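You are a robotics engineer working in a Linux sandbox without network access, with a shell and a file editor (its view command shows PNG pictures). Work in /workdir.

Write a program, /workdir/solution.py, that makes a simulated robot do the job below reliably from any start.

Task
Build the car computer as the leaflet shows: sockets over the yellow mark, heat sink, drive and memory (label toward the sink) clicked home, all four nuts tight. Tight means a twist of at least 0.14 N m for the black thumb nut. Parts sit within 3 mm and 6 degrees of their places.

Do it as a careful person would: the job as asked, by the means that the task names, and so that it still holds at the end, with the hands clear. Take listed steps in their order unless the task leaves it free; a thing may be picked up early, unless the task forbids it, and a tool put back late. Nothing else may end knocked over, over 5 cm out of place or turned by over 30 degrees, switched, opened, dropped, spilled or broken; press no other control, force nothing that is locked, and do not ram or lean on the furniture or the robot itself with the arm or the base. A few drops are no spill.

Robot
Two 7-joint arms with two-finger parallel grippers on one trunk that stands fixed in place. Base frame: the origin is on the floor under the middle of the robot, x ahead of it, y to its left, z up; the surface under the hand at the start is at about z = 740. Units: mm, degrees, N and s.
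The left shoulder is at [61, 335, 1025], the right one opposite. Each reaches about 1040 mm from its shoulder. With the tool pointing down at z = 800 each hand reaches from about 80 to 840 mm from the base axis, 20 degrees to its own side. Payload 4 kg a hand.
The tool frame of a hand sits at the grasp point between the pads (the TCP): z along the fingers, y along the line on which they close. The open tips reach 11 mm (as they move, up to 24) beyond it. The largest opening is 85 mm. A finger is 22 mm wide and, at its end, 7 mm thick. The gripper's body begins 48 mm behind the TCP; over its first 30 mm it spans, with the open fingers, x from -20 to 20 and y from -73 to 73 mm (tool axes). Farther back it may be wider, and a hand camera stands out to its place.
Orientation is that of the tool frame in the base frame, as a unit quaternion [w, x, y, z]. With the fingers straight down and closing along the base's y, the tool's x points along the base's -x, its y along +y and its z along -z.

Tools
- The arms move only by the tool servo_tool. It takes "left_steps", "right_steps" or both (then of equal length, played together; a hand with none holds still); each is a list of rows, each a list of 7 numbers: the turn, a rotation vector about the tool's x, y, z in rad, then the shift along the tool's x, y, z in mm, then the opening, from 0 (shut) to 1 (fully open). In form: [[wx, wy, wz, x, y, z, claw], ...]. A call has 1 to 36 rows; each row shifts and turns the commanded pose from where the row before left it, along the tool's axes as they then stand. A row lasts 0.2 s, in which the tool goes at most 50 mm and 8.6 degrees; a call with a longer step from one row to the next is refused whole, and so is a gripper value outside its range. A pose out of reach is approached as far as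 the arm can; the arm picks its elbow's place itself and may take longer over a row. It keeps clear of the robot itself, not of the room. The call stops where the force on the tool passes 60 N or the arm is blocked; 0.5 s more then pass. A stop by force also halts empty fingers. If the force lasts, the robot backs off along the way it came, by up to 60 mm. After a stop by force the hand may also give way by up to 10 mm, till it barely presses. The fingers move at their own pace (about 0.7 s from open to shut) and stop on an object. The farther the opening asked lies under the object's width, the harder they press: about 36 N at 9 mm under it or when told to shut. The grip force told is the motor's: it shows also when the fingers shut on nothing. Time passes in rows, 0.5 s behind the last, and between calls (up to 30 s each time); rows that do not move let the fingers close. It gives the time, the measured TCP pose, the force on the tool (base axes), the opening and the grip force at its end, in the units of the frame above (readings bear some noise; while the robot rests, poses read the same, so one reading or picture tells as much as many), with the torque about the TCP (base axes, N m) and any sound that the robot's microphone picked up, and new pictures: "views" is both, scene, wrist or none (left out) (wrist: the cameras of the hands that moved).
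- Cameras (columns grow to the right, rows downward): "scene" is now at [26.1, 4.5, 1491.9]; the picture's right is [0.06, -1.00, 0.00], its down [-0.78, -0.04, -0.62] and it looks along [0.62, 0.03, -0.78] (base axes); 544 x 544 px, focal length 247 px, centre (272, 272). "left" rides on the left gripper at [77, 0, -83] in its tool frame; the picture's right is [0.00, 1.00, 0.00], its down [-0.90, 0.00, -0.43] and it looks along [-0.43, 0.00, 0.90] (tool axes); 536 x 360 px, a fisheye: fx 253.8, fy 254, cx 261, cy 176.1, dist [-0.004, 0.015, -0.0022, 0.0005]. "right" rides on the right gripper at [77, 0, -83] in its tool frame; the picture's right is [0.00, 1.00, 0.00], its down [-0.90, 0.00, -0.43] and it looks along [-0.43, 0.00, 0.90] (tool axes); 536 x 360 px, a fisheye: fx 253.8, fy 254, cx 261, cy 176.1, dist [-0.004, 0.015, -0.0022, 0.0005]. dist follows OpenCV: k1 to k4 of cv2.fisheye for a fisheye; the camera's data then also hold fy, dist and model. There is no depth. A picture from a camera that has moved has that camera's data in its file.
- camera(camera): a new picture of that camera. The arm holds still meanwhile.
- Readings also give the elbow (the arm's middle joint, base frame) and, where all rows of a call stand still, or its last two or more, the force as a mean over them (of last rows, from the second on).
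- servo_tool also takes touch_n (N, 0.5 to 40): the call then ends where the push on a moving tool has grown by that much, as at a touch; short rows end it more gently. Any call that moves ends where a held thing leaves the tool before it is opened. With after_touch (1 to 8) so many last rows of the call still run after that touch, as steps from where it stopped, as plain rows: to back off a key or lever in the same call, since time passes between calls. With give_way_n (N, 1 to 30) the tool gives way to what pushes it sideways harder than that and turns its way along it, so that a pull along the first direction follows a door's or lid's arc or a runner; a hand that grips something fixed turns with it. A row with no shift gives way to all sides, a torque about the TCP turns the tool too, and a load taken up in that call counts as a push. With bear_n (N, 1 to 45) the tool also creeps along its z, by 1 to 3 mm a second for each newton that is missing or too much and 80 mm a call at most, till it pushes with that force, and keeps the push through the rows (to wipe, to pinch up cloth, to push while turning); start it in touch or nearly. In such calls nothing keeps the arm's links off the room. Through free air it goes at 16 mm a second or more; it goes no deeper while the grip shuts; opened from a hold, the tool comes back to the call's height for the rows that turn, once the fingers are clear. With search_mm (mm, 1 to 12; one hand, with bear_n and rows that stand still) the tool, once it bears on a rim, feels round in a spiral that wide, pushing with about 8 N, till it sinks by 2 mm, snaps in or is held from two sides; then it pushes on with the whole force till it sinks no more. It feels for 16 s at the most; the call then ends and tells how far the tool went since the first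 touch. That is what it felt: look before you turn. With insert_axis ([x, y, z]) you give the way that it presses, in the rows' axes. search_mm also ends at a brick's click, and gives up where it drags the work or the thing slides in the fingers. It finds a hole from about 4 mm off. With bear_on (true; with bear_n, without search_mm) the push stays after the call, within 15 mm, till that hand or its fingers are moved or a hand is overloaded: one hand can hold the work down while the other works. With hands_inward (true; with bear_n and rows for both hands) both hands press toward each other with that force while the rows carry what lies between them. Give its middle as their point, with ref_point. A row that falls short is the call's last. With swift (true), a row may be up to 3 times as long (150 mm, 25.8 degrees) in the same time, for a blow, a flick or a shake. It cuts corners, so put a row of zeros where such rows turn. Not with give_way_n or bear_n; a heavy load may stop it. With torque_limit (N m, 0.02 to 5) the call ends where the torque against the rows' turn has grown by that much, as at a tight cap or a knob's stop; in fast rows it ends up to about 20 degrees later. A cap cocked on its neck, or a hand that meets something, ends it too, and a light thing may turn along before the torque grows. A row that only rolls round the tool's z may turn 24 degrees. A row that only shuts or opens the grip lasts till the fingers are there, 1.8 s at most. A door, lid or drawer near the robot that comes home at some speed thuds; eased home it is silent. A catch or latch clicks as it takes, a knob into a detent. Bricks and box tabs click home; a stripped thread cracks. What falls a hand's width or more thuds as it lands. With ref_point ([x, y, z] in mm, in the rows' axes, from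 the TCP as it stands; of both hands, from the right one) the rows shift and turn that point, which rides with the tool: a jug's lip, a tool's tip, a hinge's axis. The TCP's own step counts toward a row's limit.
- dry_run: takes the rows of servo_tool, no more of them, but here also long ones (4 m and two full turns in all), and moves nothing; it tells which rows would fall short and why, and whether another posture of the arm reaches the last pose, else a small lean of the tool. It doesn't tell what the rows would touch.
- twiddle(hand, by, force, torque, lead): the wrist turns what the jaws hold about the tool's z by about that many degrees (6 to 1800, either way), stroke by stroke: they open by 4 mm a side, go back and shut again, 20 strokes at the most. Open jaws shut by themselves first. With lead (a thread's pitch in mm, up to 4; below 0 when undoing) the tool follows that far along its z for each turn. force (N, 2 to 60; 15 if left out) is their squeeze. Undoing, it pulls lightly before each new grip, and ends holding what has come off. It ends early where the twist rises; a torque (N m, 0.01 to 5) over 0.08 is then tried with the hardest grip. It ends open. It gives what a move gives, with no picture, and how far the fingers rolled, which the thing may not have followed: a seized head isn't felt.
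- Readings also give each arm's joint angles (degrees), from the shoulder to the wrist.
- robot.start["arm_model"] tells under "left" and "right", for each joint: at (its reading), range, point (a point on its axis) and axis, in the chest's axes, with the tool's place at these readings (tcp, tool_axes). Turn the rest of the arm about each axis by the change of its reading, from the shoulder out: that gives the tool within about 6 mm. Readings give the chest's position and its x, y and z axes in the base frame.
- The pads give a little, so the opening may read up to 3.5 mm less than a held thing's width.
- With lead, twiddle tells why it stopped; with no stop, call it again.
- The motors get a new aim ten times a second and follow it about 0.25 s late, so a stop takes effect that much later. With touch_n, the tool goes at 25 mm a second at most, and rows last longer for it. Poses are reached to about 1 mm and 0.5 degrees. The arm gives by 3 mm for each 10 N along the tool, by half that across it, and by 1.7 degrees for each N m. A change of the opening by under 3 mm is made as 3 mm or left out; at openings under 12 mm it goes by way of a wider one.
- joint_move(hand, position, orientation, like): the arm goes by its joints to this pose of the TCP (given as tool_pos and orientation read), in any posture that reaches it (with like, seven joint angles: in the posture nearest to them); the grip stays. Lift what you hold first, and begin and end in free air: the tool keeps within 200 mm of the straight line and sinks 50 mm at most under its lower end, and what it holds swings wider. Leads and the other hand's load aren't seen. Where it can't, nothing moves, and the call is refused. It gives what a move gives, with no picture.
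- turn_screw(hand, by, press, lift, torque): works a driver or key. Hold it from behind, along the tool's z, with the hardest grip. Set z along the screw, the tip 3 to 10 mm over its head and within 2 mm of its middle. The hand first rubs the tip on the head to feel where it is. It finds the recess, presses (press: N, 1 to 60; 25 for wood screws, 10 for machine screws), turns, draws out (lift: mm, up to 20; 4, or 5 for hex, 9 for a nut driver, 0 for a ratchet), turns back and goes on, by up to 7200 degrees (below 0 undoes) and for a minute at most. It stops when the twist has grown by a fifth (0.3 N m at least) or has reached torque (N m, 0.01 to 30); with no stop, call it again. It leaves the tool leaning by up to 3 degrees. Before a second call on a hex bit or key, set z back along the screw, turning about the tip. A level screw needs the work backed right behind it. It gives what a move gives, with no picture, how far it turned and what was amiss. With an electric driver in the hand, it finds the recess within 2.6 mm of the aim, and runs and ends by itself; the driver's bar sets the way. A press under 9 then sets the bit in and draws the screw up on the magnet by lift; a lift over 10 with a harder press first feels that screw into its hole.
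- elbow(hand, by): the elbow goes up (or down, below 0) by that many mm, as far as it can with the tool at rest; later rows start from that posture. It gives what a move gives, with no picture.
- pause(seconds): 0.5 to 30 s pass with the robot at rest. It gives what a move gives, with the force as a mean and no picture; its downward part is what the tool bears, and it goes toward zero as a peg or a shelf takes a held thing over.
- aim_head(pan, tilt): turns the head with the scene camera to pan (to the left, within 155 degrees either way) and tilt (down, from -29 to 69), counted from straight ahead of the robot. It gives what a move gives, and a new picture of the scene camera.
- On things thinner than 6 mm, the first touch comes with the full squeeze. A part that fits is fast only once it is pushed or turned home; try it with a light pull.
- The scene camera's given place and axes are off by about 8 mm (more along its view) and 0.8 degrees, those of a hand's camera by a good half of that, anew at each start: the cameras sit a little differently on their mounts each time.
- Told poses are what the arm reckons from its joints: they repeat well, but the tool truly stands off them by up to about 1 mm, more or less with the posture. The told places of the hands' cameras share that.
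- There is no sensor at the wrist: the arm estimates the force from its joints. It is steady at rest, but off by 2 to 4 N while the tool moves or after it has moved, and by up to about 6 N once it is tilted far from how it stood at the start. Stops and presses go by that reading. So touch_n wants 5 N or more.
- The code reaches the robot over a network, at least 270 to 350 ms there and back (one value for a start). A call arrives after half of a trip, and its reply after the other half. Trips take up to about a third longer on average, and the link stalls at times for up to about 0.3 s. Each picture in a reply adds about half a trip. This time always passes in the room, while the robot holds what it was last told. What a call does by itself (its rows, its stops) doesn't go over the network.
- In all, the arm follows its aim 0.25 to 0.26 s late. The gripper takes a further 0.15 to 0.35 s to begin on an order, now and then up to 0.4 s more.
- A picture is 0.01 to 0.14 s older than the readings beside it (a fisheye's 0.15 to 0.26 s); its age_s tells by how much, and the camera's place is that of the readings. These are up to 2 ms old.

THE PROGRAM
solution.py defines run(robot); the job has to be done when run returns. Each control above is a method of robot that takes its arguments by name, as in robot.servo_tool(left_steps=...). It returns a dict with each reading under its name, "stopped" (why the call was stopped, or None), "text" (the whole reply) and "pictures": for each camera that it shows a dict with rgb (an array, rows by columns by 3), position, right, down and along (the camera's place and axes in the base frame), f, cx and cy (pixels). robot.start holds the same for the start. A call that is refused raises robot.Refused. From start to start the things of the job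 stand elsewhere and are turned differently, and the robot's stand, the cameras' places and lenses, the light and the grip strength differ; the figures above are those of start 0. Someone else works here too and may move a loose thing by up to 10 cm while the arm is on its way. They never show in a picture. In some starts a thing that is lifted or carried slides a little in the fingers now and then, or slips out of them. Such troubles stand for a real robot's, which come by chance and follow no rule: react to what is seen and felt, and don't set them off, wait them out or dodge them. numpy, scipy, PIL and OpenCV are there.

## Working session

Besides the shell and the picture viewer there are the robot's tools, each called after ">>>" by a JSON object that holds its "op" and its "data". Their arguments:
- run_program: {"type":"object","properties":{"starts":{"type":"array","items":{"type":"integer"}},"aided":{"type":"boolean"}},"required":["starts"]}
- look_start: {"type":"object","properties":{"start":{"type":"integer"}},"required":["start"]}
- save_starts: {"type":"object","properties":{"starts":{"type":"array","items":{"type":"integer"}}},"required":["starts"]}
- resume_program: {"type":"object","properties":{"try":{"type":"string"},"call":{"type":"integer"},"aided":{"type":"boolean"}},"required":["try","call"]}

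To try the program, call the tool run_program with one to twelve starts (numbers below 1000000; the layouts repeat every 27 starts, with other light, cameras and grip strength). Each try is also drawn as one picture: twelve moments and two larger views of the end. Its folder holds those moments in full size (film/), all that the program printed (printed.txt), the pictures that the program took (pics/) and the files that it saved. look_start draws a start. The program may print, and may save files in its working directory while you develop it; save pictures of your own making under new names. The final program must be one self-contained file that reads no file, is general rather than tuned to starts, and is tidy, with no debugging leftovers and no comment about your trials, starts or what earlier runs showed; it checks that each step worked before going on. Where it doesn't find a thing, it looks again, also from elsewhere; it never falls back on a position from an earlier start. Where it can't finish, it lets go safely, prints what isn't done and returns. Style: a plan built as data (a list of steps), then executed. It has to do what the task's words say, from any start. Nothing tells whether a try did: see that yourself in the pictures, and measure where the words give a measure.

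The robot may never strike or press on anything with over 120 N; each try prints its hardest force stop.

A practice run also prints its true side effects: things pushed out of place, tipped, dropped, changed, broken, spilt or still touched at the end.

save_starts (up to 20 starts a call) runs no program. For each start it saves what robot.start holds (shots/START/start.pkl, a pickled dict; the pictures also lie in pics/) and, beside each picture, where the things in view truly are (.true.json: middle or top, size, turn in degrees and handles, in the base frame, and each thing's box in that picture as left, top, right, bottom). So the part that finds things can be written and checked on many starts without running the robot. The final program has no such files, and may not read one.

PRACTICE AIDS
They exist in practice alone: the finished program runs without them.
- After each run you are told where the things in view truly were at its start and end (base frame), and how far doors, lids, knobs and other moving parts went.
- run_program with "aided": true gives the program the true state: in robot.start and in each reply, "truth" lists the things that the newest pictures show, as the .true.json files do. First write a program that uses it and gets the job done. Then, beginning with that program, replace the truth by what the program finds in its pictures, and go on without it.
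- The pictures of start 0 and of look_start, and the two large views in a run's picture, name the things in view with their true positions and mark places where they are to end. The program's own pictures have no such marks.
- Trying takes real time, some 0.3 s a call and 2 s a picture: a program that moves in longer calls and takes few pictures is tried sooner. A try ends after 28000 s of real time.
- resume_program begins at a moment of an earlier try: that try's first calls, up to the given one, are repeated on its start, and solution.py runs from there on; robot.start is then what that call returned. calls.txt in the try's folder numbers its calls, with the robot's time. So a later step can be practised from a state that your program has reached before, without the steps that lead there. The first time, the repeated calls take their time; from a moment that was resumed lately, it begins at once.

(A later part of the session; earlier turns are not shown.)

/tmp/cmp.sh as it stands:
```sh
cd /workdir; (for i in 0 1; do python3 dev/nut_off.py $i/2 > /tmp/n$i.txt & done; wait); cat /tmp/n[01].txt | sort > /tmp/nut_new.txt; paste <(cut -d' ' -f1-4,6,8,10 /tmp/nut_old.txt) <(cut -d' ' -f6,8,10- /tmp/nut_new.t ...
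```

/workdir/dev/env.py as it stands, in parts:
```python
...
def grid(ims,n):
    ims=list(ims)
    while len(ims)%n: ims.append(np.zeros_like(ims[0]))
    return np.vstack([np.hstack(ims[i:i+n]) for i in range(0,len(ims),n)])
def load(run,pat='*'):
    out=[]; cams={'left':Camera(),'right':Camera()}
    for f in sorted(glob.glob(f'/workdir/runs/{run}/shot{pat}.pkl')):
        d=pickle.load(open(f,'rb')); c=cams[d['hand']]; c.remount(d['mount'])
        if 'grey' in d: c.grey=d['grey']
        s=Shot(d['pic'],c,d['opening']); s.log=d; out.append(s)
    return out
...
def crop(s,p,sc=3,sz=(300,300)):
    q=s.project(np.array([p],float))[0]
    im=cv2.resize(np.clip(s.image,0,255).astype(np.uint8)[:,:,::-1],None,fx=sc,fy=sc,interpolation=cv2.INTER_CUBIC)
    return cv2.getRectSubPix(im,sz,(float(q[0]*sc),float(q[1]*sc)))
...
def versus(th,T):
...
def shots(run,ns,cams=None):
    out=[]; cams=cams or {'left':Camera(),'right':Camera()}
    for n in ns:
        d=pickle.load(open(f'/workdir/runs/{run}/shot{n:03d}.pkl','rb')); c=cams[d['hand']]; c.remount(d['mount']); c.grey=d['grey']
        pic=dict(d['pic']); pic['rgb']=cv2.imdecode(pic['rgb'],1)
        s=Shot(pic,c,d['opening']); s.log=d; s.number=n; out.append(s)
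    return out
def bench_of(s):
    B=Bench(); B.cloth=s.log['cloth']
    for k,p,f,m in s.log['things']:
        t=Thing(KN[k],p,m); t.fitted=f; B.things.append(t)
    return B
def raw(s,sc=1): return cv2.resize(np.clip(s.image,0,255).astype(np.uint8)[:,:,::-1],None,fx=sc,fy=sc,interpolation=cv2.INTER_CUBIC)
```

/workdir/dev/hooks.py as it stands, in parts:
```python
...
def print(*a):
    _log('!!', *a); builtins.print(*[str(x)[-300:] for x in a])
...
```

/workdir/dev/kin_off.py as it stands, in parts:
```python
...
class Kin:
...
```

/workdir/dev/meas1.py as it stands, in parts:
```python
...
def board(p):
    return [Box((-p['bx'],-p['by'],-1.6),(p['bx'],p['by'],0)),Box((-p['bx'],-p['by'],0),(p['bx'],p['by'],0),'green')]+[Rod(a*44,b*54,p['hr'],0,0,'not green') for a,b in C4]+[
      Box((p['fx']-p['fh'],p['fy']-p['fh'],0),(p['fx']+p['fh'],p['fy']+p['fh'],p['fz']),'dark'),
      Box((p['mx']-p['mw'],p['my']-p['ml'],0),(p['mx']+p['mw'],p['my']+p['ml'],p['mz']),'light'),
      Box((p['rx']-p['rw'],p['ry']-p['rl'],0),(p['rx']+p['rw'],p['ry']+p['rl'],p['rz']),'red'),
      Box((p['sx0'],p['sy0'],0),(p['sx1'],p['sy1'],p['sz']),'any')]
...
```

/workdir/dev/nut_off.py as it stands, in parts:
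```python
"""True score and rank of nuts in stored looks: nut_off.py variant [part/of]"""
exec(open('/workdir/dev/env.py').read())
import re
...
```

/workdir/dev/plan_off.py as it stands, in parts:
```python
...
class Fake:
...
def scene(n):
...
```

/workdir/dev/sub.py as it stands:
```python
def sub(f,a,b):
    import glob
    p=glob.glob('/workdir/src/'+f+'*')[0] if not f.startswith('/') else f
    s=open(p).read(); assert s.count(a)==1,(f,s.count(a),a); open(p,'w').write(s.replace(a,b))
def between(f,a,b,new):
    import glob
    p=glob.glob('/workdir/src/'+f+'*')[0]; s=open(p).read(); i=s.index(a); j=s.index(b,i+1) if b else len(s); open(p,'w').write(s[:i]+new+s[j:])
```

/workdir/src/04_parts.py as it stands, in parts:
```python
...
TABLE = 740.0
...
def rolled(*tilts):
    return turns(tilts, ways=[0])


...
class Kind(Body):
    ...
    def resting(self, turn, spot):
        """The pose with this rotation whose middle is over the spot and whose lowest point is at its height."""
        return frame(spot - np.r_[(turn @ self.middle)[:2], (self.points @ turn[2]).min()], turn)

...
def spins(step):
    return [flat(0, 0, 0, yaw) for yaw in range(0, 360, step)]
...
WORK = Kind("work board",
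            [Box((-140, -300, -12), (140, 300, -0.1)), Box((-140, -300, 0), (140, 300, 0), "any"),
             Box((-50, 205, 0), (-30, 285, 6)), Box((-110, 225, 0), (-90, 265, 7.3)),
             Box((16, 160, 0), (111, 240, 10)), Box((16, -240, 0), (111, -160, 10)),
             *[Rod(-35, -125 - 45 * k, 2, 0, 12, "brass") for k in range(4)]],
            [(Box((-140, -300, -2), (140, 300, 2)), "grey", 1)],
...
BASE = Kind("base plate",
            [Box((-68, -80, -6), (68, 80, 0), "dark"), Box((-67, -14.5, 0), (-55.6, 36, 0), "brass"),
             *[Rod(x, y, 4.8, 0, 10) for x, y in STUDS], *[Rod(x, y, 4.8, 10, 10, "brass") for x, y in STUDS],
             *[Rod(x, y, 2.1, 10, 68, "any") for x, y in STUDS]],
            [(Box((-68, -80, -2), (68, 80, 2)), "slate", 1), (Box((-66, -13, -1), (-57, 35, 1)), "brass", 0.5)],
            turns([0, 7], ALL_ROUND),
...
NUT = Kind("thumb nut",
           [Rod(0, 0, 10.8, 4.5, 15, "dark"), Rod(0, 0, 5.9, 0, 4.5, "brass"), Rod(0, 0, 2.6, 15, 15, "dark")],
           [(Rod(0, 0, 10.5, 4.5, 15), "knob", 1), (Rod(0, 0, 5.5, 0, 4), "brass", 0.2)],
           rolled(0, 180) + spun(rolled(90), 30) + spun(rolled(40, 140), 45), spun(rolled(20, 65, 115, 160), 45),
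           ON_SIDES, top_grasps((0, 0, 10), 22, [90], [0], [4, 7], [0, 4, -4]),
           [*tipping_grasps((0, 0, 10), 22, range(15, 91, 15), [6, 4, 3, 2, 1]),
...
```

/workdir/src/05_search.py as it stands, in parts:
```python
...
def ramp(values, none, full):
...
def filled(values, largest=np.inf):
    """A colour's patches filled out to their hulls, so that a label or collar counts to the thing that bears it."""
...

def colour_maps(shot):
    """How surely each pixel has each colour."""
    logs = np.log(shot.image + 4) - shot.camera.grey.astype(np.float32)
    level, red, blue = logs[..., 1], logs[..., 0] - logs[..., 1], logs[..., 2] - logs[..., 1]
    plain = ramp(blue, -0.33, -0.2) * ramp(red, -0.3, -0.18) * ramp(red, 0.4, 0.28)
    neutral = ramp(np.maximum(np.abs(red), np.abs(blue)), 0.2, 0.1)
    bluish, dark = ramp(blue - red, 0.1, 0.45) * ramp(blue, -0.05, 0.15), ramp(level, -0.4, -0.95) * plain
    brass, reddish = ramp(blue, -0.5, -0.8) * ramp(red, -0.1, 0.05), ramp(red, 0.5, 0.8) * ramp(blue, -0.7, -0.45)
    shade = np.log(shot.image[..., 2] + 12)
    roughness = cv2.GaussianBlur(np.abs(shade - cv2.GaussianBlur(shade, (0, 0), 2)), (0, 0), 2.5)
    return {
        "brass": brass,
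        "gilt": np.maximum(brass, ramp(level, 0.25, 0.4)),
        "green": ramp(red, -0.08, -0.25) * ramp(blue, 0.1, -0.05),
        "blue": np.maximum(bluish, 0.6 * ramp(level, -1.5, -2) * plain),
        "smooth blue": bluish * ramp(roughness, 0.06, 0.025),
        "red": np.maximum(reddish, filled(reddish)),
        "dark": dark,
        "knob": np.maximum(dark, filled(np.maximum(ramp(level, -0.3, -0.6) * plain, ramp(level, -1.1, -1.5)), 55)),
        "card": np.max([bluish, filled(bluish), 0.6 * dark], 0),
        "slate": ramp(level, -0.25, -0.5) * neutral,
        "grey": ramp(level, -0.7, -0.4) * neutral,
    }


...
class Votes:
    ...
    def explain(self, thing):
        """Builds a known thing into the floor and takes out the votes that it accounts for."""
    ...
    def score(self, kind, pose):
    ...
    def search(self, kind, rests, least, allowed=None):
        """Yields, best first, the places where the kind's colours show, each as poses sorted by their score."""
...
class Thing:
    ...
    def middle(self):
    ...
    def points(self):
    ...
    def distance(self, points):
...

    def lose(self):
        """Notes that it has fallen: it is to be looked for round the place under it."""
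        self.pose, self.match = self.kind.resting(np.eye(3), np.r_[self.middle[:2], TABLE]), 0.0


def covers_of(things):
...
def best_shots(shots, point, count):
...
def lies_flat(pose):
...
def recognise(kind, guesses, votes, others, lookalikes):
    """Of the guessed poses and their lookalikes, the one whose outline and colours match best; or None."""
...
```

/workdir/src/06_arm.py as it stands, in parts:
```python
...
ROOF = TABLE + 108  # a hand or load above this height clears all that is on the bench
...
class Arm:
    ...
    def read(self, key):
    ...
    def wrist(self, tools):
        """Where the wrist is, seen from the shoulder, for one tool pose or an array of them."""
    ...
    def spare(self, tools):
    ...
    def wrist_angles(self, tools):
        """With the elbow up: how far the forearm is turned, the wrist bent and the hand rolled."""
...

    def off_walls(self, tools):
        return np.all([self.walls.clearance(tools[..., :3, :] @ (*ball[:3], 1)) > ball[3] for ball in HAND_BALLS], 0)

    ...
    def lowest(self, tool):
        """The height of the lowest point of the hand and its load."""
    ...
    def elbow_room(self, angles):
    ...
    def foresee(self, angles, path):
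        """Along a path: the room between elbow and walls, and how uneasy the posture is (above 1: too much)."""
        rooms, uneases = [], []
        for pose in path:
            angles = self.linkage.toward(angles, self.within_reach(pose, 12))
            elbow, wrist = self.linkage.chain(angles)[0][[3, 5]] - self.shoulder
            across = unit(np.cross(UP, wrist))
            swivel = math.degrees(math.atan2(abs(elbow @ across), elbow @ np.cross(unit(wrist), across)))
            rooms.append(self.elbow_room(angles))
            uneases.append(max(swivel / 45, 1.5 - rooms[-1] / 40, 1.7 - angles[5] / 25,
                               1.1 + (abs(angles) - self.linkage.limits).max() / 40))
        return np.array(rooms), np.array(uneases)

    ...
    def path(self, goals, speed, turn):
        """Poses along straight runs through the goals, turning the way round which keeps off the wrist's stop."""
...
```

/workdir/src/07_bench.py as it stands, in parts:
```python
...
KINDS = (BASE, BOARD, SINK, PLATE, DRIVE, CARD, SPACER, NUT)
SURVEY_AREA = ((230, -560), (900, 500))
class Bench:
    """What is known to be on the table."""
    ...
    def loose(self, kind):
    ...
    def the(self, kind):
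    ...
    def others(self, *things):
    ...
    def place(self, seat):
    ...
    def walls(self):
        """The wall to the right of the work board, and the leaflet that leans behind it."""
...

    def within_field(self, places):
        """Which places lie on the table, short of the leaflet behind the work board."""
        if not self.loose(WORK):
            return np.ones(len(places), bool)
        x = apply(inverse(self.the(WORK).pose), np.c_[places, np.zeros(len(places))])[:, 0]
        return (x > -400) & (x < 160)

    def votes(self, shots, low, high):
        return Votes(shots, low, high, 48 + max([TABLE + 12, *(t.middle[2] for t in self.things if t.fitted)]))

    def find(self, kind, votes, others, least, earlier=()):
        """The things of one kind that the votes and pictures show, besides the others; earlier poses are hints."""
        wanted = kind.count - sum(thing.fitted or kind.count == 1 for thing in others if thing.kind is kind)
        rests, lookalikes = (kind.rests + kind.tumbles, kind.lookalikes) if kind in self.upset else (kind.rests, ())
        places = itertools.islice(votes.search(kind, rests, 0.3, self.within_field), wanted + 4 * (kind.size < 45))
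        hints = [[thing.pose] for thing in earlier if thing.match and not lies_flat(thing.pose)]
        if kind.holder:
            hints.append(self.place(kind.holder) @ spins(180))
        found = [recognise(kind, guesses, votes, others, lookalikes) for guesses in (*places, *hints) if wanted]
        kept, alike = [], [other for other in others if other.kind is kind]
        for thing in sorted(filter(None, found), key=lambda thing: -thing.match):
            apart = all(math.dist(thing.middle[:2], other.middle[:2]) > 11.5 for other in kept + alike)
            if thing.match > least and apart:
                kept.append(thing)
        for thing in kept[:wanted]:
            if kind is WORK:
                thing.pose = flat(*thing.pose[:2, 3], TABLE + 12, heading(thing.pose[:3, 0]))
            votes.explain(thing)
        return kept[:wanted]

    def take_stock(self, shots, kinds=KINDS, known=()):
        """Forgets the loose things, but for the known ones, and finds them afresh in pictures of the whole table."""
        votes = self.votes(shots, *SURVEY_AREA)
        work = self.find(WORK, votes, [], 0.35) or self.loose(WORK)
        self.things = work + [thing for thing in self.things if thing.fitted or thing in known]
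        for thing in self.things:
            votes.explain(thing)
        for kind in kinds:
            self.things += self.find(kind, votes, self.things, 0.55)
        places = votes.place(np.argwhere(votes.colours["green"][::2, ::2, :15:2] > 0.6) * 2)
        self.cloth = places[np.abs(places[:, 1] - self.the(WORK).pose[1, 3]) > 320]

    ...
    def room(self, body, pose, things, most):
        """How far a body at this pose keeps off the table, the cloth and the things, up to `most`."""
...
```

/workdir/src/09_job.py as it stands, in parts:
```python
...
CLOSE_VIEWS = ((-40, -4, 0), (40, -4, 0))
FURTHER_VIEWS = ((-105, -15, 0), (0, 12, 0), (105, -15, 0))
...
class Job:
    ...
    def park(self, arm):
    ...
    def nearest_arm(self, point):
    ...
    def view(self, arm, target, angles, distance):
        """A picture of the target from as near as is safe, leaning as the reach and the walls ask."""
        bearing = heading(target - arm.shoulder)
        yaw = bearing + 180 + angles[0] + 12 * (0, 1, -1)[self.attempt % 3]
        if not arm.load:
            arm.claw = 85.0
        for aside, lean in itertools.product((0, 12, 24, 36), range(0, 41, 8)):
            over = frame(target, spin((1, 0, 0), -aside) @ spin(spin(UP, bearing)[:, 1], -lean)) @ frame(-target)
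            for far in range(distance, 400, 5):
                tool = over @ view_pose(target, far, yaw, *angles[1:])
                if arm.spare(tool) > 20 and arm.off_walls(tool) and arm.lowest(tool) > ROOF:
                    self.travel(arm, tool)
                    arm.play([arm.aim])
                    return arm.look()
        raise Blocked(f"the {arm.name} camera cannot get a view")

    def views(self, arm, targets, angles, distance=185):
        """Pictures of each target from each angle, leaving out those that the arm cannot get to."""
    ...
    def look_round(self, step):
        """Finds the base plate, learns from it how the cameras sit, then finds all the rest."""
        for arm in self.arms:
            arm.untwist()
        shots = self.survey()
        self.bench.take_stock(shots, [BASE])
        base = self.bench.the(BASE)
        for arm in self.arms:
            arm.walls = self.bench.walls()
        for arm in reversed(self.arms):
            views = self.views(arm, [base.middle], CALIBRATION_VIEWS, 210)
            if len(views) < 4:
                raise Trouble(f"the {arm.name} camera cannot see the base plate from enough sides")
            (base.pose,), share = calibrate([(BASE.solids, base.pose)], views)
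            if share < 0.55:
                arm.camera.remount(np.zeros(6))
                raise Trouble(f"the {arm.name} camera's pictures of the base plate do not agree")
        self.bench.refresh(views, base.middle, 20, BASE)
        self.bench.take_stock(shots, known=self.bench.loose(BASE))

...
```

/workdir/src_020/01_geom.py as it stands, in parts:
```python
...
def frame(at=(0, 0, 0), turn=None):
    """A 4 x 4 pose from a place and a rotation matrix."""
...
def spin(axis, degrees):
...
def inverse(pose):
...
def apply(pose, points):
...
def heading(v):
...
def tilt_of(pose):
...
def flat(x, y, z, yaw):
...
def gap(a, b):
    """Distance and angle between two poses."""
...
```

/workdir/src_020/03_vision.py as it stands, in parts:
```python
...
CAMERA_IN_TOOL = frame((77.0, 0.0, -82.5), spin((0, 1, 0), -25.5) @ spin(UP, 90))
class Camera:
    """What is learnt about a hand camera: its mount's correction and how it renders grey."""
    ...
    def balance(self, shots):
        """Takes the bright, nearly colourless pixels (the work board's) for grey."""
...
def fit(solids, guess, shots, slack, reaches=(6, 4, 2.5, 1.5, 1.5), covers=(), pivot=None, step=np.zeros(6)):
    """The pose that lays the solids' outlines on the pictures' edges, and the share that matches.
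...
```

```bash
cd /workdir; grep -h "leant\|hardest press" runs/02[0-3]*/log.txt | cut -c1-420 | head; grep -l "leant" runs/0*/log.txt; grep -n -A28 "stock #240-251" runs/023_start64/log.txt | grep -v "m1.00 vs" | cut -c1-220 | tail -12; awk -F'[[|]' '$2>=938 && $2<=970' runs/023_start64/log.txt | grep -v swing | cut -c1-250 | tail -12; sed -n 936,972p runs/023_start64/calls.txt | tr '\n' ';'
```

```text
[173|298]      TEXT [135.1 -51.1  97.9 119.8  64.8  41.5  67.2] ['the right upper arm leant on something, up to 68 N', 'hardest press of base, trunk or arm so far: 66 N', 'stops so far: 1']
[967|2387]      TEXT [-75.   17.3 -78.  127.9  54.8  34.  172.3] ["right joints allow a turn about the tool's z of: [360.0, -20.0]", 'the right upper arm leant on something, up to 68 N', 'hardest press of base, trunk or arm so far: 67 N', 'stops so far: 1']
[1238|2884]      TEXT [ 47.1  60.9  36.4  48.3 -31.9  78.4  15.8] ["left joints allow a turn about the tool's z of: [180.0, -200.0]", 'the left tool went since the first touch: [-2.8, -0.5, -3.8]', 'hardest press of base, trunk or arm so far: 67 N', 'stops so far: 1']
runs/014_start20/log.txt
runs/014_start23/log.txt
runs/014_start4/log.txt
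runs/014_start8/log.txt
runs/016_start12/log.txt
runs/016_start15/log.txt
runs/016_start20/log.txt
runs/016_start24/log.txt
runs/016_start5/log.txt
runs/016_start7/log.txt
runs/016_start8/log.txt
runs/021_start52/log.txt
runs/023_start64/log.txt
539-[945|2338]  swing right cpu 0.2 [ 17.4   9.7  20.6 112.9  26.1  37.8 -53.6] -> [ 56.5  18.2  72.5 114.   -3.5  34.5 -24.6]
540-[951|2349]  swing right cpu 0.4 [ 61.8  -4.9  70.7 131.6  41.5  17.7 -17.4] -> [ 27.1  -1.4  38.1 131.1  28.7  15.5  -5.5]
541-[953|2353]  swing right cpu 0.3 [ 23.2   8.   40.7 117.1  -5.2  34.    2.3] -> [  8.4   7.3  23.7 116.8   0.1  33.7  -3. ]
542-[956|2360]  swing right cpu 1.0 [  40.6   34.3   57.1  104.3   -7.7   40.4 -119.6] -> [  40.6   34.3   57.1  104.3   -7.7   40.4 -119.6]
543-[957|2363]  swing right cpu 0.8 [ 32.2  29.   45.9 103.8  -0.5  42.4 -92.3] -> [ 32.2  29.   45.9 103.8  -0.5  42.4 -92.3]
544-[958|2366]  swing right cpu 0.8 [ 22.2  25.7  34.2 102.8   3.6  45.4 -61.9] -> [ 22.2  25.7  34.2 102.8   3.6  45.4 -61.9]
545-[959|2369]  swing right cpu 0.6 [ 12.2  23.4  23.4 102.2   5.6  47.8 -29.7] -> [ 12.2  23.4  23.4 102.2   5.6  47.8 -29.7]
546-[960|2371]  swing right cpu 0.6 [  2.9  22.2  13.7 101.6   6.5  50.3   3. ] -> [  2.9  22.2  13.7 101.6   6.5  50.3   3. ]
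547-[961|2374]  swing right cpu 0.5 [ -6.7  21.9   4.4 100.4   6.4  53.3  37.2] -> [ -6.7  21.9   4.4 100.4   6.4  53.3  37.2]
548-[962|2376]  swing right cpu 0.4 [-15.7  22.1  -4.3  99.5   6.2  56.1  70.7] -> [-15.7  22.1  -4.3  99.5   6.2  56.1  70.7]
549-[963|2378]  swing right cpu 0.4 [-24.4  23.  -12.9  98.3   6.3  59.2 104.2] -> [-24.4  23.  -12.9  98.3   6.3  59.2 104.2]
550-[964|2380]  swing right cpu 0.2 [-31.5  18.7 -20.8 106.1   9.6  50.1 133.7] -> [-31.5  18.7 -20.8 106.1   9.6  50.1 133.7]
[938|2318]        spacer(684.8,67.4,769.6 y4.1 t0.0) m1.00 vs[89,6,0 y-50.0 T0]
[938|2318]        spacer(692.4,-40.3,769.6 y4.1 t0.0) m1.00 vs[89,7,0 y46.0 T0]
[938|2318]        spacer(597.0,61.2,769.6 y4.1 t0.0) m1.00 vs[1,0,0 y-50.0 T0]
[938|2318]        spacer(604.7,-46.5,769.6 y4.1 t0.0) m1.00 vs[2,0,0 y46.0 T0]
[938|2318]        top plate(644.7,10.5,817.6 y4.1 t0.0) m1.00 vs[1,0,-0 y-86.0 T0]
[938|2318]        thumb nut(684.8,67.4,817.6 y4.1 t0.0) m1.00 vs[1,0,0 y89.0 T0]
[938|2318]        thumb nut(692.4,-40.3,817.6 y4.1 t0.0) m1.00 vs[1,1,0 y-45.0 T0]
[938|2318]        thumb nut(597.0,61.2,817.6 y4.1 t0.0) m1.00 vs[1,1,0 y-41.0 T0]
[938|2318]        thumb nut(590.1,-522.4,756.0 y-179.7 t126.4) m0.60 vs[-101,-475,-73 y-45.0 T0]
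[967|2387]   r servo 5 [ 441.1 -429.   954.8] j[ 55.  34. 172.] l27 e1428 F [-0.1  1.5  0.7] w85.1 stopped in row 5 (right hand): the arm was blocked (upper arm on something outside); the commanded pose is now
[967|2387]      TEXT [-75.   17.3 -78.  127.9  54.8  34.  172.3] ["right joints allow a turn about the tool's z of: [360.0, -20.0]", 'the right upper arm leant on something, up to 68 N', 'hardest press of base, trunk or arm so far: 67 N', 'stops so f
[967|2387]  refresh #252,253,254 cpu 0.3 | loose {'he': 0, 'sp': 0, 'th': 0}
936 2313.5 s servo_tool;937 2314.5 s servo_tool;938 2314.8 s camera;939 2316.8 s servo_tool;940 2317.8 s servo_tool;941 2318.2 s camera;942 2329.0 s servo_tool;943 2330.1 s servo_tool;944 2330.4 s camera;945 2332.7 s servo_tool;946 2334.7 s joint_move;947 2336.5 s joint_move;948 2338.2 s joint_move;949 2340.9 s servo_tool;950 2341.9 s servo_tool;951 2342.2 s camera;952 2344.6 s joint_move;953 2346.4 s joint_move;954 2348.9 s joint_move;955 2350.8 s servo_tool;956 2353.2 s joint_move;957 2358.6 s servo_tool;958 2359.6 s servo_tool;959 2359.9 s camera;960 2363.1 s servo_tool;961 2365.8 s servo_tool;962 2368.6 s servo_tool;963 2371.1 s servo_tool;964 2373.6 s servo_tool;965 2375.9 s servo_tool;966 2378.2 s servo_tool;967 2380.4 s servo_tool;968 2382.4 s servo_tool;969 2384.4 s servo_tool;970 2387.0 s servo_tool;971 2389.2 s servo_tool;972 2391.0 s joint_move;
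```

```bash
cd /workdir; cat > /tmp/t6.py <<'E'
exec(open('/workdir/dev/env.py').read())
p=np.array([556.5,82.5,748])
ims=[]
for first in (191,196,218,306):
    S=shots('023_start64',range(first,first+5)); B=bench_of(S[-1]); B.upset={NUT}
    ims+=[crop(s,p,3,(300,240)) for s in S]
    c=B.loose(NUT)[0].middle
    V=B.votes(S,c[:2]-142,c[:2]+142); O=B.others(*B.loose(NUT))
    for t in O: V.explain(t)
    print(first,c.round())
    for g in itertools.islice(V.search(NUT,NUT.rests+NUT.tumbles,0.3,B.within_field),7):
        t=recognise(NUT,g,V,O,()); print('   ',apply(g[0],NUT.middle).round(),round(tilt_of(g[0])),f'{V.score(NUT,g[0]):.2f}',t and (t.middle.round(),round(tilt_of(t.pose)),f'{t.match:.2f}'))
    pose=NUT.resting(spin((1,0,0),180),np.r_[p[:2],740]); pose,sh=fit(NUT.solids,pose,best_shots(S,p,3),(3,3,.3,.3,.3,8),covers=covers_of(O)); print('  true',sh,V.score(NUT,pose),[S.index(s) for s in best_shots(S,p,3)])
cv2.imwrite('/workdir/v/a.png',grid(ims,5))
E
python3 /tmp/t6.py
```

```text
191 [535. 225. 750.]
    [558.  90. 751.] 140 0.70 (array([557.,  82., 746.]), 179, '1.24')
    [665.  90. 769.] 20 0.10 (array([665.,  90., 776.]), 125, '0.33')
    [628.  88. 769.] 20 0.16 (array([626.,  84., 768.]), 9, '0.31')
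    [610.  88. 768.] 20 0.20 (array([612.,  84., 768.]), 14, '0.26')
    [643.  90. 768.] 20 0.17 (array([642.,  90., 772.]), 111, '0.22')
    [593.  90. 767.] 20 0.18 (array([591.,  82., 768.]), 12, '0.30')
  true 0.8878504672897196 0.66770995 [2, 3, 1]
196 [557.  82. 746.]
    [672. -37. 829.] 20 0.47 (array([677., -38., 833.]), 1, '0.85')
    [677.  73. 838.] 160 0.39 (array([671.,  61., 838.]), 0, '0.37')
    [650.   5. 842.] 140 0.38 (array([656.,   5., 842.]), 90, '0.38')
    [580. -17. 768.] 20 0.38 (array([583., -18., 768.]), 90, '0.33')
    [582. -32. 766.] 160 0.36 (array([584., -30., 769.]), 90, '0.28')
    [670.  60. 835.] 20 0.35 (array([671.,  59., 837.]), 49, '0.33')
    [575.  53. 767.] 40 0.34 (array([578.,  53., 769.]), 90, '0.39')
  true 0.7560975609756098 0.2053702 [0, 1, 2]
218 [557.  82. 749.]
    [673. -37. 829.] 20 0.48 (array([682., -40., 827.]), 0, '0.80')
    [580. -20. 767.] 40 0.41 (array([582., -19., 767.]), 32, '0.37')
    [673.  63. 838.] 20 0.39 (array([672.,  61., 838.]), 0, '0.34')
    [650.   5. 842.] 140 0.38 (array([657.,   4., 841.]), 90, '0.40')
    [595.  58. 843.] 90 0.37 (array([592.,  60., 843.]), 90, '0.36')
    [575.  55. 769.] 20 0.36 (array([577.,  53., 769.]), 90, '0.45')
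    [675.  78. 836.] 160 0.35 (array([675.,  81., 838.]), 0, '0.38')
  true 0.780373831775701 0.24789135 [2, 4, 0]
306 [668.   1. 840.]
    [601.  54. 840.] 160 0.64 (array([602.,  55., 842.]), 0, '0.66')
    [689. -41. 840.] 160 0.56 (array([691., -42., 842.]), 0, '0.63')
    [681.  59. 841.] 20 0.51 (array([684.,  61., 842.]), 0, '0.51')
    [681. -74. 763.] 140 0.44 (array([679., -78., 763.]), 90, '0.42')
    [559.  76. 751.] 140 0.44 (array([556.,  83., 745.]), 180, '0.92')
    [711. -36. 770.] 115 0.38 (array([710., -36., 769.]), 90, '0.48')
    [661.  -6. 842.] 20 0.36 (array([660.,  -6., 840.]), 0, '0.46')
  true 0.9384615384615385 0.3311364 [4, 2, 3]
```

View /workdir/v/a.png

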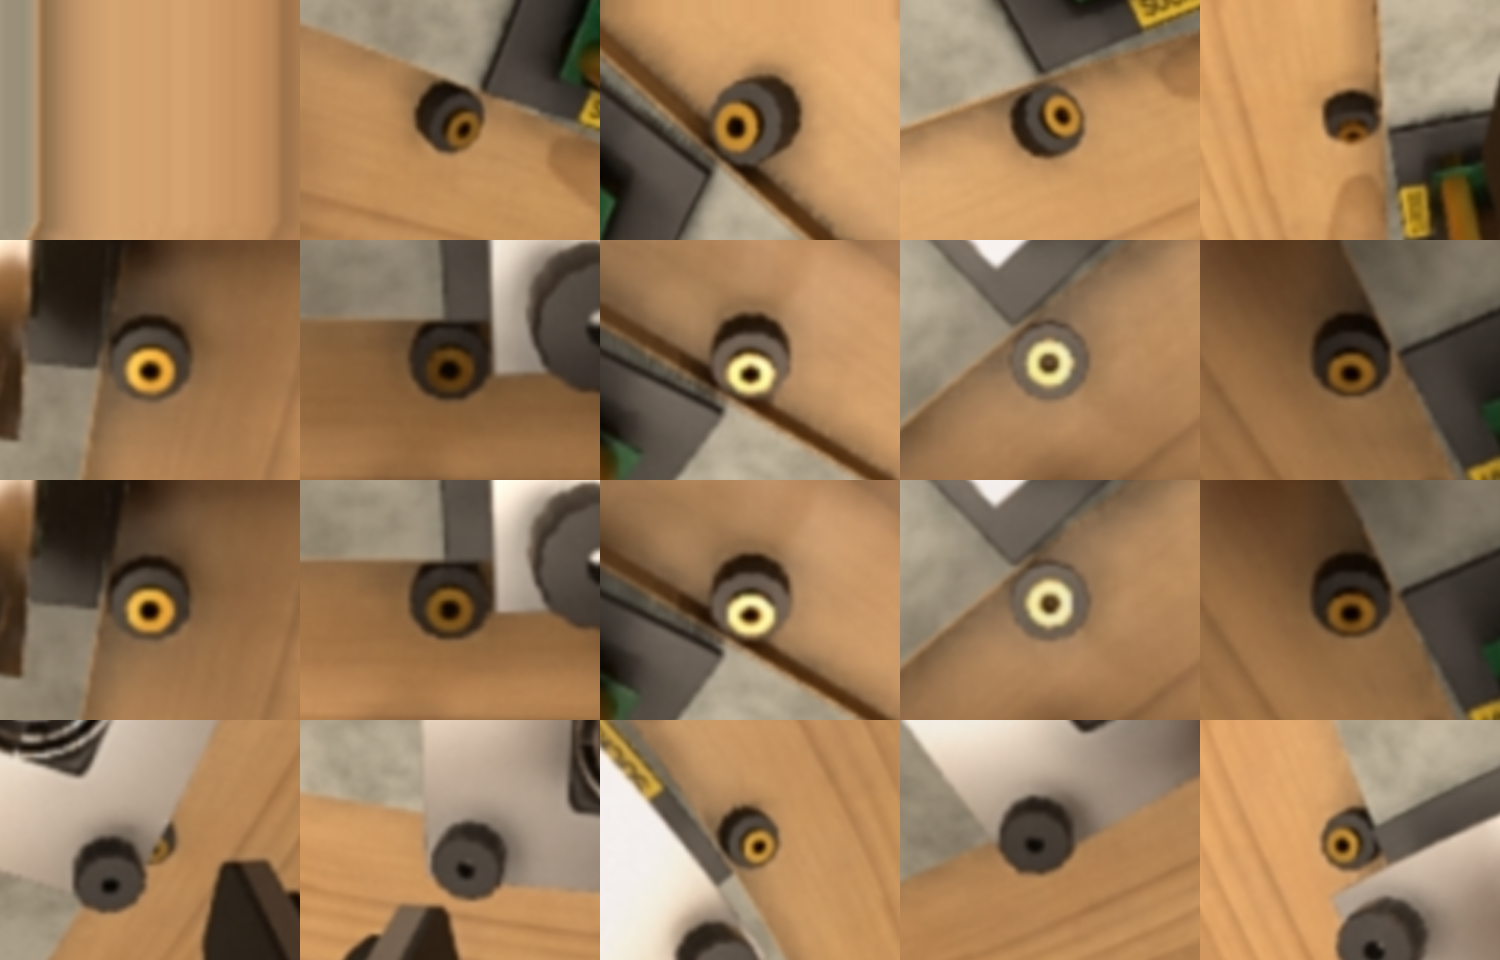

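```bash
cd /workdir; cp -r src src_023; cat > /tmp/t7.py <<'E'
exec(open('/workdir/dev/env.py').read())
for run,first in (('023_start52',0),('023_start52',12),('023_start52',24),('021_start52',0),('021_start49',0),('023_start131',0),('023_start82',0)):
    cams={'left':Camera(),'right':Camera()}
    S=shots(run,range(first,first+12),cams)
    for h,c in cams.items(): c.balance([s for s in S if s.log['hand']==h])
    T=[t for v in S[-1].log['truth'].values() for t in v]
    B=Bench(); V=B.votes(S,*SURVEY_AREA)
    g=next(V.search(WORK,WORK.rests,0.1)); t=recognise(WORK,g,V,[],())
    print(run,first,[np.exp(c.grey).round() for c in cams.values()],'guess',g[0][:3,3],f'{V.score(WORK,g[0]):.2f}',t and (versus(t,T),f'{V.score(WORK,t.pose):.2f}',round(heading(t.pose[:3,0]),1)))
    if run=='023_start52' and first==0: cv2.imwrite('/workdir/v/a.png',grid([np.hstack([raw(s),cv2.cvtColor((colour_maps(s)['grey']*255).astype(np.uint8),cv2.COLOR_GRAY2BGR)]) for s in (S[1],S[4],S[7],S[10])],1)[::2,::2])
E
python3 /tmp/t7.py
```

```text
023_start52 0 [array([168., 155., 134.], dtype=float32), array([155., 148., 130.], dtype=float32)] guess [655.  -72.5 752. ] 0.77 ('0.35[-0,7,-6]', '0.42', 0.4)
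023_start52 12 [array([165., 152., 132.], dtype=float32), array([156., 149., 131.], dtype=float32)] guess [655. -60. 752.] 0.77 ('0.31[-2,6,-6]', '0.34', 0.5)
023_start52 24 [array([167., 154., 134.], dtype=float32), array([155., 147., 130.], dtype=float32)] guess [655. -60. 752.] 0.79 ('0.55[1,6,-7]', '0.71', 0.4)
021_start52 0 [array([158., 145., 126.], dtype=float32), array([158., 150., 132.], dtype=float32)] guess [655.  -72.5 752. ] 0.77 ('0.43[4,13,-1 y-4]', '0.67', -4.0)
021_start49 0 [array([147., 136., 121.], dtype=float32), array([147., 141., 129.], dtype=float32)] guess [655.  -22.5 752. ] 0.78 ('0.96[2,-0,-1]', '0.77', 0.3)
023_start131 0 [array([159., 144., 122.], dtype=float32), array([161., 164., 146.], dtype=float32)] guess [705.  -72.5 752. ] 0.79 ('0.80[-2,0,-3]', '0.72', 0.7)
023_start82 0 [array([186., 172., 152.], dtype=float32), array([161., 155., 140.], dtype=float32)] guess [717.5 -60.  752. ] 0.64 ('0.93[-4,-1,-2]', '0.60', -0.1)
```

View /workdir/v/a.png

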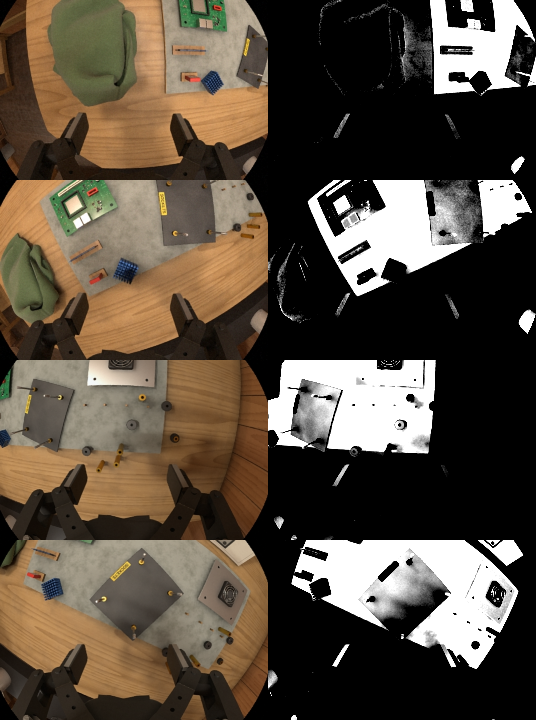

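```bash
cd /workdir; cat > /tmp/e3.py <<'E'
exec(open('/workdir/dev/sub.py').read())
sub('07','def take_stock(self, shots, kinds=KINDS, known=()):','def take_stock(self, shots, kinds=KINDS, known=(), least=0.55):')
sub('07','self.find(WORK, votes, [], 0.35)','self.find(WORK, votes, [], 0.1)')
sub('07','self.find(kind, votes, self.things, 0.55)','self.find(kind, votes, self.things, least)')
sub('09','self.bench.take_stock(shots, [BASE])','self.bench.take_stock(shots, [BASE], least=0.35)')
between('07','    def within_field','    def votes','''    def within_field(self, places):
        """Which places lie on the table, short of the wall and of the leaflet behind the work board."""
        if not self.loose(WORK):
            return np.ones(len(places), bool)
        x, y, _ = apply(inverse(self.the(WORK).pose), np.c_[places, np.zeros(len(places))]).T
        return (x > -400) & (x < 160) & (y > -500)

''')
between('07','    def find(self','    def take_stock','''    def find(self, kind, votes, others, least, earlier=()):
        """The things of one kind that the votes and pictures show, besides the others; earlier finds are hints."""
        wanted = kind.count - sum(thing.fitted or kind.count == 1 for thing in others if thing.kind is kind)
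        rests, lookalikes = (kind.rests + kind.tumbles, kind.lookalikes) if kind in self.upset else (kind.rests, ())
        places = list(itertools.islice(votes.search(kind, rests, 0.3, self.within_field),
                                       wanted + 4 * (kind.size < 45)))
        for thing in filter(lambda thing: thing.match, earlier):
            if not lies_flat(thing.pose):
                places.append([thing.pose])
            elif kind.size < 45 and all(gap(place[0], thing.pose)[0] > kind.size for place in places):
                ground = np.r_[thing.middle[:2], thing.points[:, 2].min()]
                places.append([kind.resting(turn @ thing.pose[:3, :3], ground) for turn in rolled(0, 180)])
        if kind.holder:
            places.append(self.place(kind.holder) @ spins(180))
        found = [recognise(kind, guesses, votes, others, lookalikes) for guesses in places if wanted]
        kept, alike = [], [other for other in others if other.kind is kind]
        for thing in sorted(filter(None, found), key=lambda thing: -thing.match):
            if thing.match > least and len(kept) < wanted and not any(map(thing.doubles, kept + alike)):
                kept.append(thing)
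        for thing in kept:
            if kind is WORK:
                thing.pose = flat(*thing.pose[:2, 3], TABLE + 12, heading(thing.pose[:3, 0]))
            votes.explain(thing)
        return kept

''')
sub('05','''    def lose(self):''','''    def doubles(self, other):
        """Whether it lies so much in or on the other that both must be one and the same."""
        return math.dist(self.middle[:2], other.middle[:2]) < 11.5 or other.distance(self.points).min() < -3.5

    def lose(self):''')
sub('05','''    roughness =''','''    knob = np.maximum(ramp(level, -0.3, -0.6) * plain, ramp(level, -1.1, -1.5))
    roughness =''')
sub('05','''np.maximum(dark, filled(np.maximum(ramp(level, -0.3, -0.6) * plain, ramp(level, -1.1, -1.5)), 55)),''','''np.max([dark, filled(knob, 55), filled(brass, 24) * closed(knob, 21)], 0),''')
sub('05','''def colour_maps''','''def closed(values, width):
    """A colour's map with the gaps up to this width filled in."""
    return cv2.morphologyEx(values, cv2.MORPH_CLOSE, cv2.getStructuringElement(cv2.MORPH_ELLIPSE, (width, width)))


def colour_maps''')
# arm: never fly into a joint's stop
sub('06','''        """Along a path: the room between elbow and walls, and how uneasy the posture is (above 1: too much)."""
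''','''        """Along a path: the room between elbow and walls, and how uneasy the posture is (above 1: too much).

        A joint driven against its stop would push the elbow aside unforeseeably, which counts as no room.
        """
''')
sub('06','''            rooms.append(self.elbow_room(angles))
            uneases.append(max(swivel / 45, 1.5 - rooms[-1] / 40, 1.7 - angles[5] / 25,
                               1.1 + (abs(angles) - self.linkage.limits).max() / 40))
''','''            room, overrun = self.elbow_room(angles), (abs(angles) - self.linkage.limits).max()
            rooms.append(room - 10 * max(overrun, 0))
            uneases.append(max(swivel / 45, 1.5 - room / 40, 1.7 - angles[5] / 25, 1.1 + overrun / 40))
''')
sub('06','would push the elbow aside unforeseeably, which counts as no room.','pushes the elbow aside, which takes from the room.')
sub('09','''                if arm.spare(tool) > 20 and arm.off_walls(tool) and arm.lowest(tool) > ROOF:
''','''                if arm.spare(tool) > 20 and arm.off_walls(tool) and arm.lowest(tool) > ROOF and arm.unflipped(tool):
''')
sub('06','''    def off_walls(self, tools):''','''    def unflipped(self, tool):
        """Whether the wrist keeps well away from standing straight, where it would have to spin round."""
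        turn, bend, _ = np.abs(self.wrist_angles(tool))
        return turn < 110 and bend > 22

    def off_walls(self, tools):''')
E
python3 /tmp/e3.py; python3 /tmp/t6.py | grep -E "true|^[0-9]|55[67]"; bash /tmp/cmp.sh 14
```

```text
191 [535. 225. 750.]
    [558.  90. 751.] 140 0.70 (array([557.,  82., 746.]), 179, '1.31')
  true 0.8878504672897196 0.79947466 [2, 3, 1]
196 [557.  82. 746.]
    [557.  85. 751.] 20 0.46 (array([557.,  83., 745.]), 179, '1.13')
  true 0.7560975609756098 0.39853472 [0, 1, 2]
218 [557.  82. 749.]
    [558.  80. 751.] 20 0.46 (array([557.,  83., 745.]), 180, '0.96')
  true 0.780373831775701 0.40111017 [2, 4, 0]
306 [668.   1. 840.]
    [556.  79. 749.] 160 0.47 (array([556.,  83., 745.]), 180, '0.93')
  true 0.9384615384615385 0.36985654 [4, 2, 3]
	0 0.63 0.55 0.48 0.47
	0 0.64 0.60 0.44 0.44
	0 0.65 0.23 0.23 0.22
	0 0.65 0.56 0.54 0.34
	0 0.68 0.60 0.58 0.57
	0 0.70 0.33 0.44 0.42
	0 0.73 0.44 0.44 0.27
	0 0.73 0.60 0.56 0.29
	0 0.74 0.43 0.41 0.45
	0 0.74 0.68 0.31 0.43
	0 0.75 0.34 0.29 0.24
	0 0.76 0.37 0.29 0.27
	0 0.76 0.39 0.23 0.31
	0 0.78 0.39 0.46 0.37
```

```bash
cd /workdir; cat > /tmp/t8.py <<'E'
exec(open('/workdir/dev/plan_off.py').read().split("if __name__")[0])
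# wrist angles of all views that were really taken
import collections
for run in sorted(glob.glob('/workdir/runs/02[0-3]_start*')):
    n=int(run.split('start')[1]); r=Fake(); r.start=pickle.load(open(f'/workdir/shots/{n%27}/start.pkl','rb')); job=Job(r); A={a.name:a for a in job.arms}; bad=[]
    for f in sorted(glob.glob(run+'/shot*.pkl')):
        d=pickle.load(open(f,'rb'))
        if d['opening']<80: continue
        p=d['pic']; tool=frame(p['position'],np.array([p['right'],p['down'],p['along']]).T)@inverse(CAMERA_IN_TOOL)
        if not A[d['hand']].unflipped(tool): bad.append((f[-7:-4],d['hand'][0],A[d['hand']].wrist_angles(tool).round().tolist()))
    if bad: print(os.path.basename(run),len(bad),bad[:5])
E
python3 /tmp/t8.py
```

```text
020_start12 1 [('118', 'l', [78.0, 20.0, 60.0])]
023_start45 1 [('098', 'r', [0.0, 20.0, -0.0])]
023_start64 1 [('253', 'r', [29.0, 16.0, -7.0])]
```

```bash
cd /workdir; cat > /tmp/e4.py <<'E'
exec(open('/workdir/dev/sub.py').read())
between('06','    def unflipped','    def off_walls','''    def wrist_free(self, tool):
        """Whether the wrist keeps off its stops, and off standing straight, where it would have to spin round."""
        turn, bend, roll = np.abs(self.wrist_angles(tool))
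        return turn < 110 and bend > 22 and roll < 160

''')
sub('09','arm.unflipped(tool)','arm.wrist_free(tool)')
E
python3 /tmp/e4.py; sed -i 's/unflipped/wrist_free/' /tmp/t8.py; python3 /tmp/t8.py
cat > /tmp/t9.py <<'E'
__name__='x'
exec(open('/workdir/dev/kin_off.py').read())
Arm.look=lambda a:'shot'
for n in (10,25):
  truth=scene(n).bench; w=truth.the(WORK).pose
  for x in (-390,-250,-120,0,150):
    o=[]
    for y in (-545,-500,-460,-400,-200,0,300,450):
      worst=999; lim=999; got=[]
      for att in (0,1,2):
        r=Kin(n); r.walls=truth.walls(); job=Job(r); job.bench.things=truth.things; job.attempt=att
        for a in job.arms: a.walls=truth.walls(); job.park(a)
        r.minroom=r.minlim=999
        p=apply(w,(x,y,0)); arm=job.nearest_arm(p)
        got.append(len(job.views(arm,[p],CLOSE_VIEWS+FURTHER_VIEWS))); 
        try: job.park(arm)
        except Blocked: got.append('P')
        worst=min(worst,r.minroom); lim=min(lim,r.minlim)
      o.append(f"{''.join(map(str,got))}:{worst:.0f}/{lim:.0f}")
    print(n,x,*o,flush=True)
E
timeout 550 python3 /tmp/t9.py
```

```text
020_start12 1 [('118', 'l', [78.0, 20.0, 60.0])]
023_start45 1 [('098', 'r', [0.0, 20.0, -0.0])]
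023_start64 1 [('253', 'r', [29.0, 16.0, -7.0])]
10 -390 342:20/-16 444:33/-19 545:26/-22 553P:28/-1 555:34/4 555:625/16 555:747/-2 555:776/3
10 -250 545:31/-26 555:27/1 555:23/13 555:51/16 555:87/21 555:605/34 555:728/16 555:741/19
10 -120 445:40/24 555:41/19 555:21/34 555:47/39 555:88/42 555:596/42 555:666/38 555:650/42
10 0 445:44/25 555:39/26 555:28/28 555:52/38 555:90/34 555:533/32 555:565/38 555:550/34
10 150 444:48/43 555:43/41 555:29/36 555:60/42 555:96/42 555:526/43 555:511/42 555:520/42
25 -390 455:86/-17 1P54:132/-19 455:19/-20 555:32/-3 445:40/-8 555:209/6 555:720/-5 555:763/-9
25 -250 554:58/-20 455:43/-9 444:34/-17 555:76/-8 555:212/9 555:208/21 555:744/10 555:717/8
25 -120 555:122/17 555:130/13 555:116/24 555:149/33 555:211/30 555:210/40 555:649/31 555:626/29
25 0 555:126/30 555:104/26 555:116/32 555:149/42 555:213/42 555:213/38 555:553/39 555:541/38
25 150 545:140/39 555:109/14 555:122/42 555:152/36 555:200/34 555:225/42 555:463/34 555:459/32
```

```bash
cd /workdir; cat > /tmp/t9b.py <<'E'
__name__='x'
exec(open('/workdir/dev/kin_off.py').read())
Arm.look=lambda a:'shot'
for n,x,y in ((10,-390,-500),(10,-390,-400),(25,-390,-500),(25,-250,-500),(25,-390,-200),(25,-250,-200),(25,-390,300)):
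  truth=scene(n).bench; w=truth.the(WORK).pose
  for att in (0,1,2):
        r=Kin(n); r.walls=truth.walls(); job=Job(r); job.bench.things=truth.things; job.attempt=att
        for a in job.arms: a.walls=truth.walls(); job.park(a)
        p=apply(w,(x,y,0)); arm=job.nearest_arm(p); o=[]
        for v in CLOSE_VIEWS+FURTHER_VIEWS:
            r.minroom=r.minlim=999; r.ev=[]
            k=len(job.views(arm,[p],[v])); o.append(f"{k} sp{np.linalg.norm(arm.wrist(arm.pose)):.0f} {r.minlim:.0f}{[e[2] for e in r.ev] or ''}")
        print(n,p[:2].round(),att,' | '.join(o),r.q[arm.name].round())
E
python3 /tmp/t9b.py
```

```text
10 [ 318. -478.] 0 1 sp144 -19[4] | 1 sp324 -16[4] | 0 sp244 -1[4, 7] | 1 sp203 -7[4] | 1 sp337 -6[4] [-145.  -19. -123.  127.   -1.   41.   97.]
10 [ 318. -478.] 1 1 sp174 -12[4] | 1 sp414 -9[4] | 0 sp233 -2[4] | 1 sp218 -4[4] | 1 sp317 -4[4] [-141.  -16. -119.  131.    0.   37.  108.]
10 [ 318. -478.] 2 0 sp179 -12[4] | 1 sp233 -12[4] | 1 sp294 -1[4] | 1 sp245 0[4] | 1 sp361 1[4] [-28.  16. -25. 123.  26.  52.  50.]
10 [ 318. -378.] 0 1 sp309 12 | 1 sp309 12 | 1 sp269 4 | 1 sp230 -1[4] | 1 sp291 -1[4] [-28.  19. -47. 136.  44.  44.  42.]
10 [ 318. -378.] 1 1 sp311 12 | 1 sp308 12 | 1 sp287 7 | 1 sp229 -1[4] | 1 sp274 -1[4] [-35.  19. -55. 139.  49.  42.  48.]
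10 [ 318. -378.] 2 1 sp308 11 | 1 sp311 11 | 1 sp254 3 | 0 sp236 -0[4] | 0 sp236 999 [-78.  11. -78. 145.  32.  25. -78.]
25 [ 268. -578.] 0 0 sp141 -19[4] | 0 sp141 999 | 1 sp169 -19[4] | 0 sp170 -15[4, 1] | 0 sp170 999 [-190.   19. -102.  157.  129.  -12. -158.]
25 [ 268. -578.] 1 1 sp285 7 | 1 sp282 5 | 1 sp168 -14[4] | 1 sp209 -14[4] | 1 sp335 -4[4] [-155.  -28. -102.  126.  -21.   42.  131.]
25 [ 268. -578.] 2 0 sp165 -14[4] | 1 sp242 -13[4] | 1 sp179 -10[4] | 1 sp209 -10[4] | 1 sp395 -3[4] [-163.  -25. -116.  115.   -9.   54.   93.]
25 [ 408. -578.] 0 1 sp278 6 | 1 sp402 8 | 0 sp184 -9[4] | 1 sp286 -7[4] | 1 sp445 11 [-161.  -38. -116.  105.  -24.   53.  122.]
25 [ 408. -578.] 1 1 sp244 1 | 1 sp510 4 | 1 sp266 5 | 1 sp286 6 | 1 sp421 10 [-47.  27. -37. 110.  40.  53.  69.]
25 [ 408. -578.] 2 1 sp288 8 | 1 sp456 11 | 1 sp191 -8[4] | 1 sp286 -7[4] | 1 sp472 8 [-167.  -36. -125.  100.  -16.   58.  102.]
25 [ 268. -278.] 0 1 sp266 6 | 1 sp266 6 | 1 sp252 3 | 0 sp211 -4[4] | 1 sp252 -4[4] [-19.  27. -77. 142.  53.  54.  22.]
25 [ 268. -278.] 1 1 sp267 4 | 1 sp264 4 | 1 sp268 5 | 0 sp220 -2[4] | 1 sp235 -3[4] [-23.  34. -88. 145.  59.  60.  23.]
25 [ 268. -278.] 2 1 sp264 5 | 1 sp267 5 | 1 sp235 1[4] | 1 sp196 -8[4] | 1 sp268 -7[4] [-20.  37. -83. 139.  54.  64.   6.]
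25 [ 408. -278.] 0 1 sp388 27 | 1 sp388 27 | 1 sp366 22 | 1 sp295 9 | 1 sp366 10 [ 18.  22.  -8. 122.  28.  40.  67.]
25 [ 408. -278.] 1 1 sp389 27 | 1 sp386 27 | 1 sp384 26 | 1 sp294 10 | 1 sp348 10 [ 17.  20.  -9. 126.  31.  36.  76.]
25 [ 408. -278.] 2 1 sp386 26 | 1 sp389 26 | 1 sp348 19 | 1 sp294 9 | 1 sp384 10 [ 18.  23.  -7. 119.  25.  44.  58.]
25 [268. 222.] 0 1 sp283 7 | 1 sp283 7 | 1 sp267 4 | 1 sp210 -5[4] | 1 sp267 -4[4] [-43.  20. -57. 139.   3.  31. -91.]
25 [268. 222.] 1 1 sp284 7 | 1 sp281 6 | 1 sp283 6 | 1 sp208 -5[4] | 1 sp250 -5[4] [ -48.   18.  -62.  142.    3.   26. -103.]
25 [268. 222.] 2 1 sp281 7 | 1 sp284 7 | 1 sp250 3 | 1 sp208 -5[4] | 1 sp283 -4[4] [-35.  19. -49. 136.  -0.  34. -77.]
```

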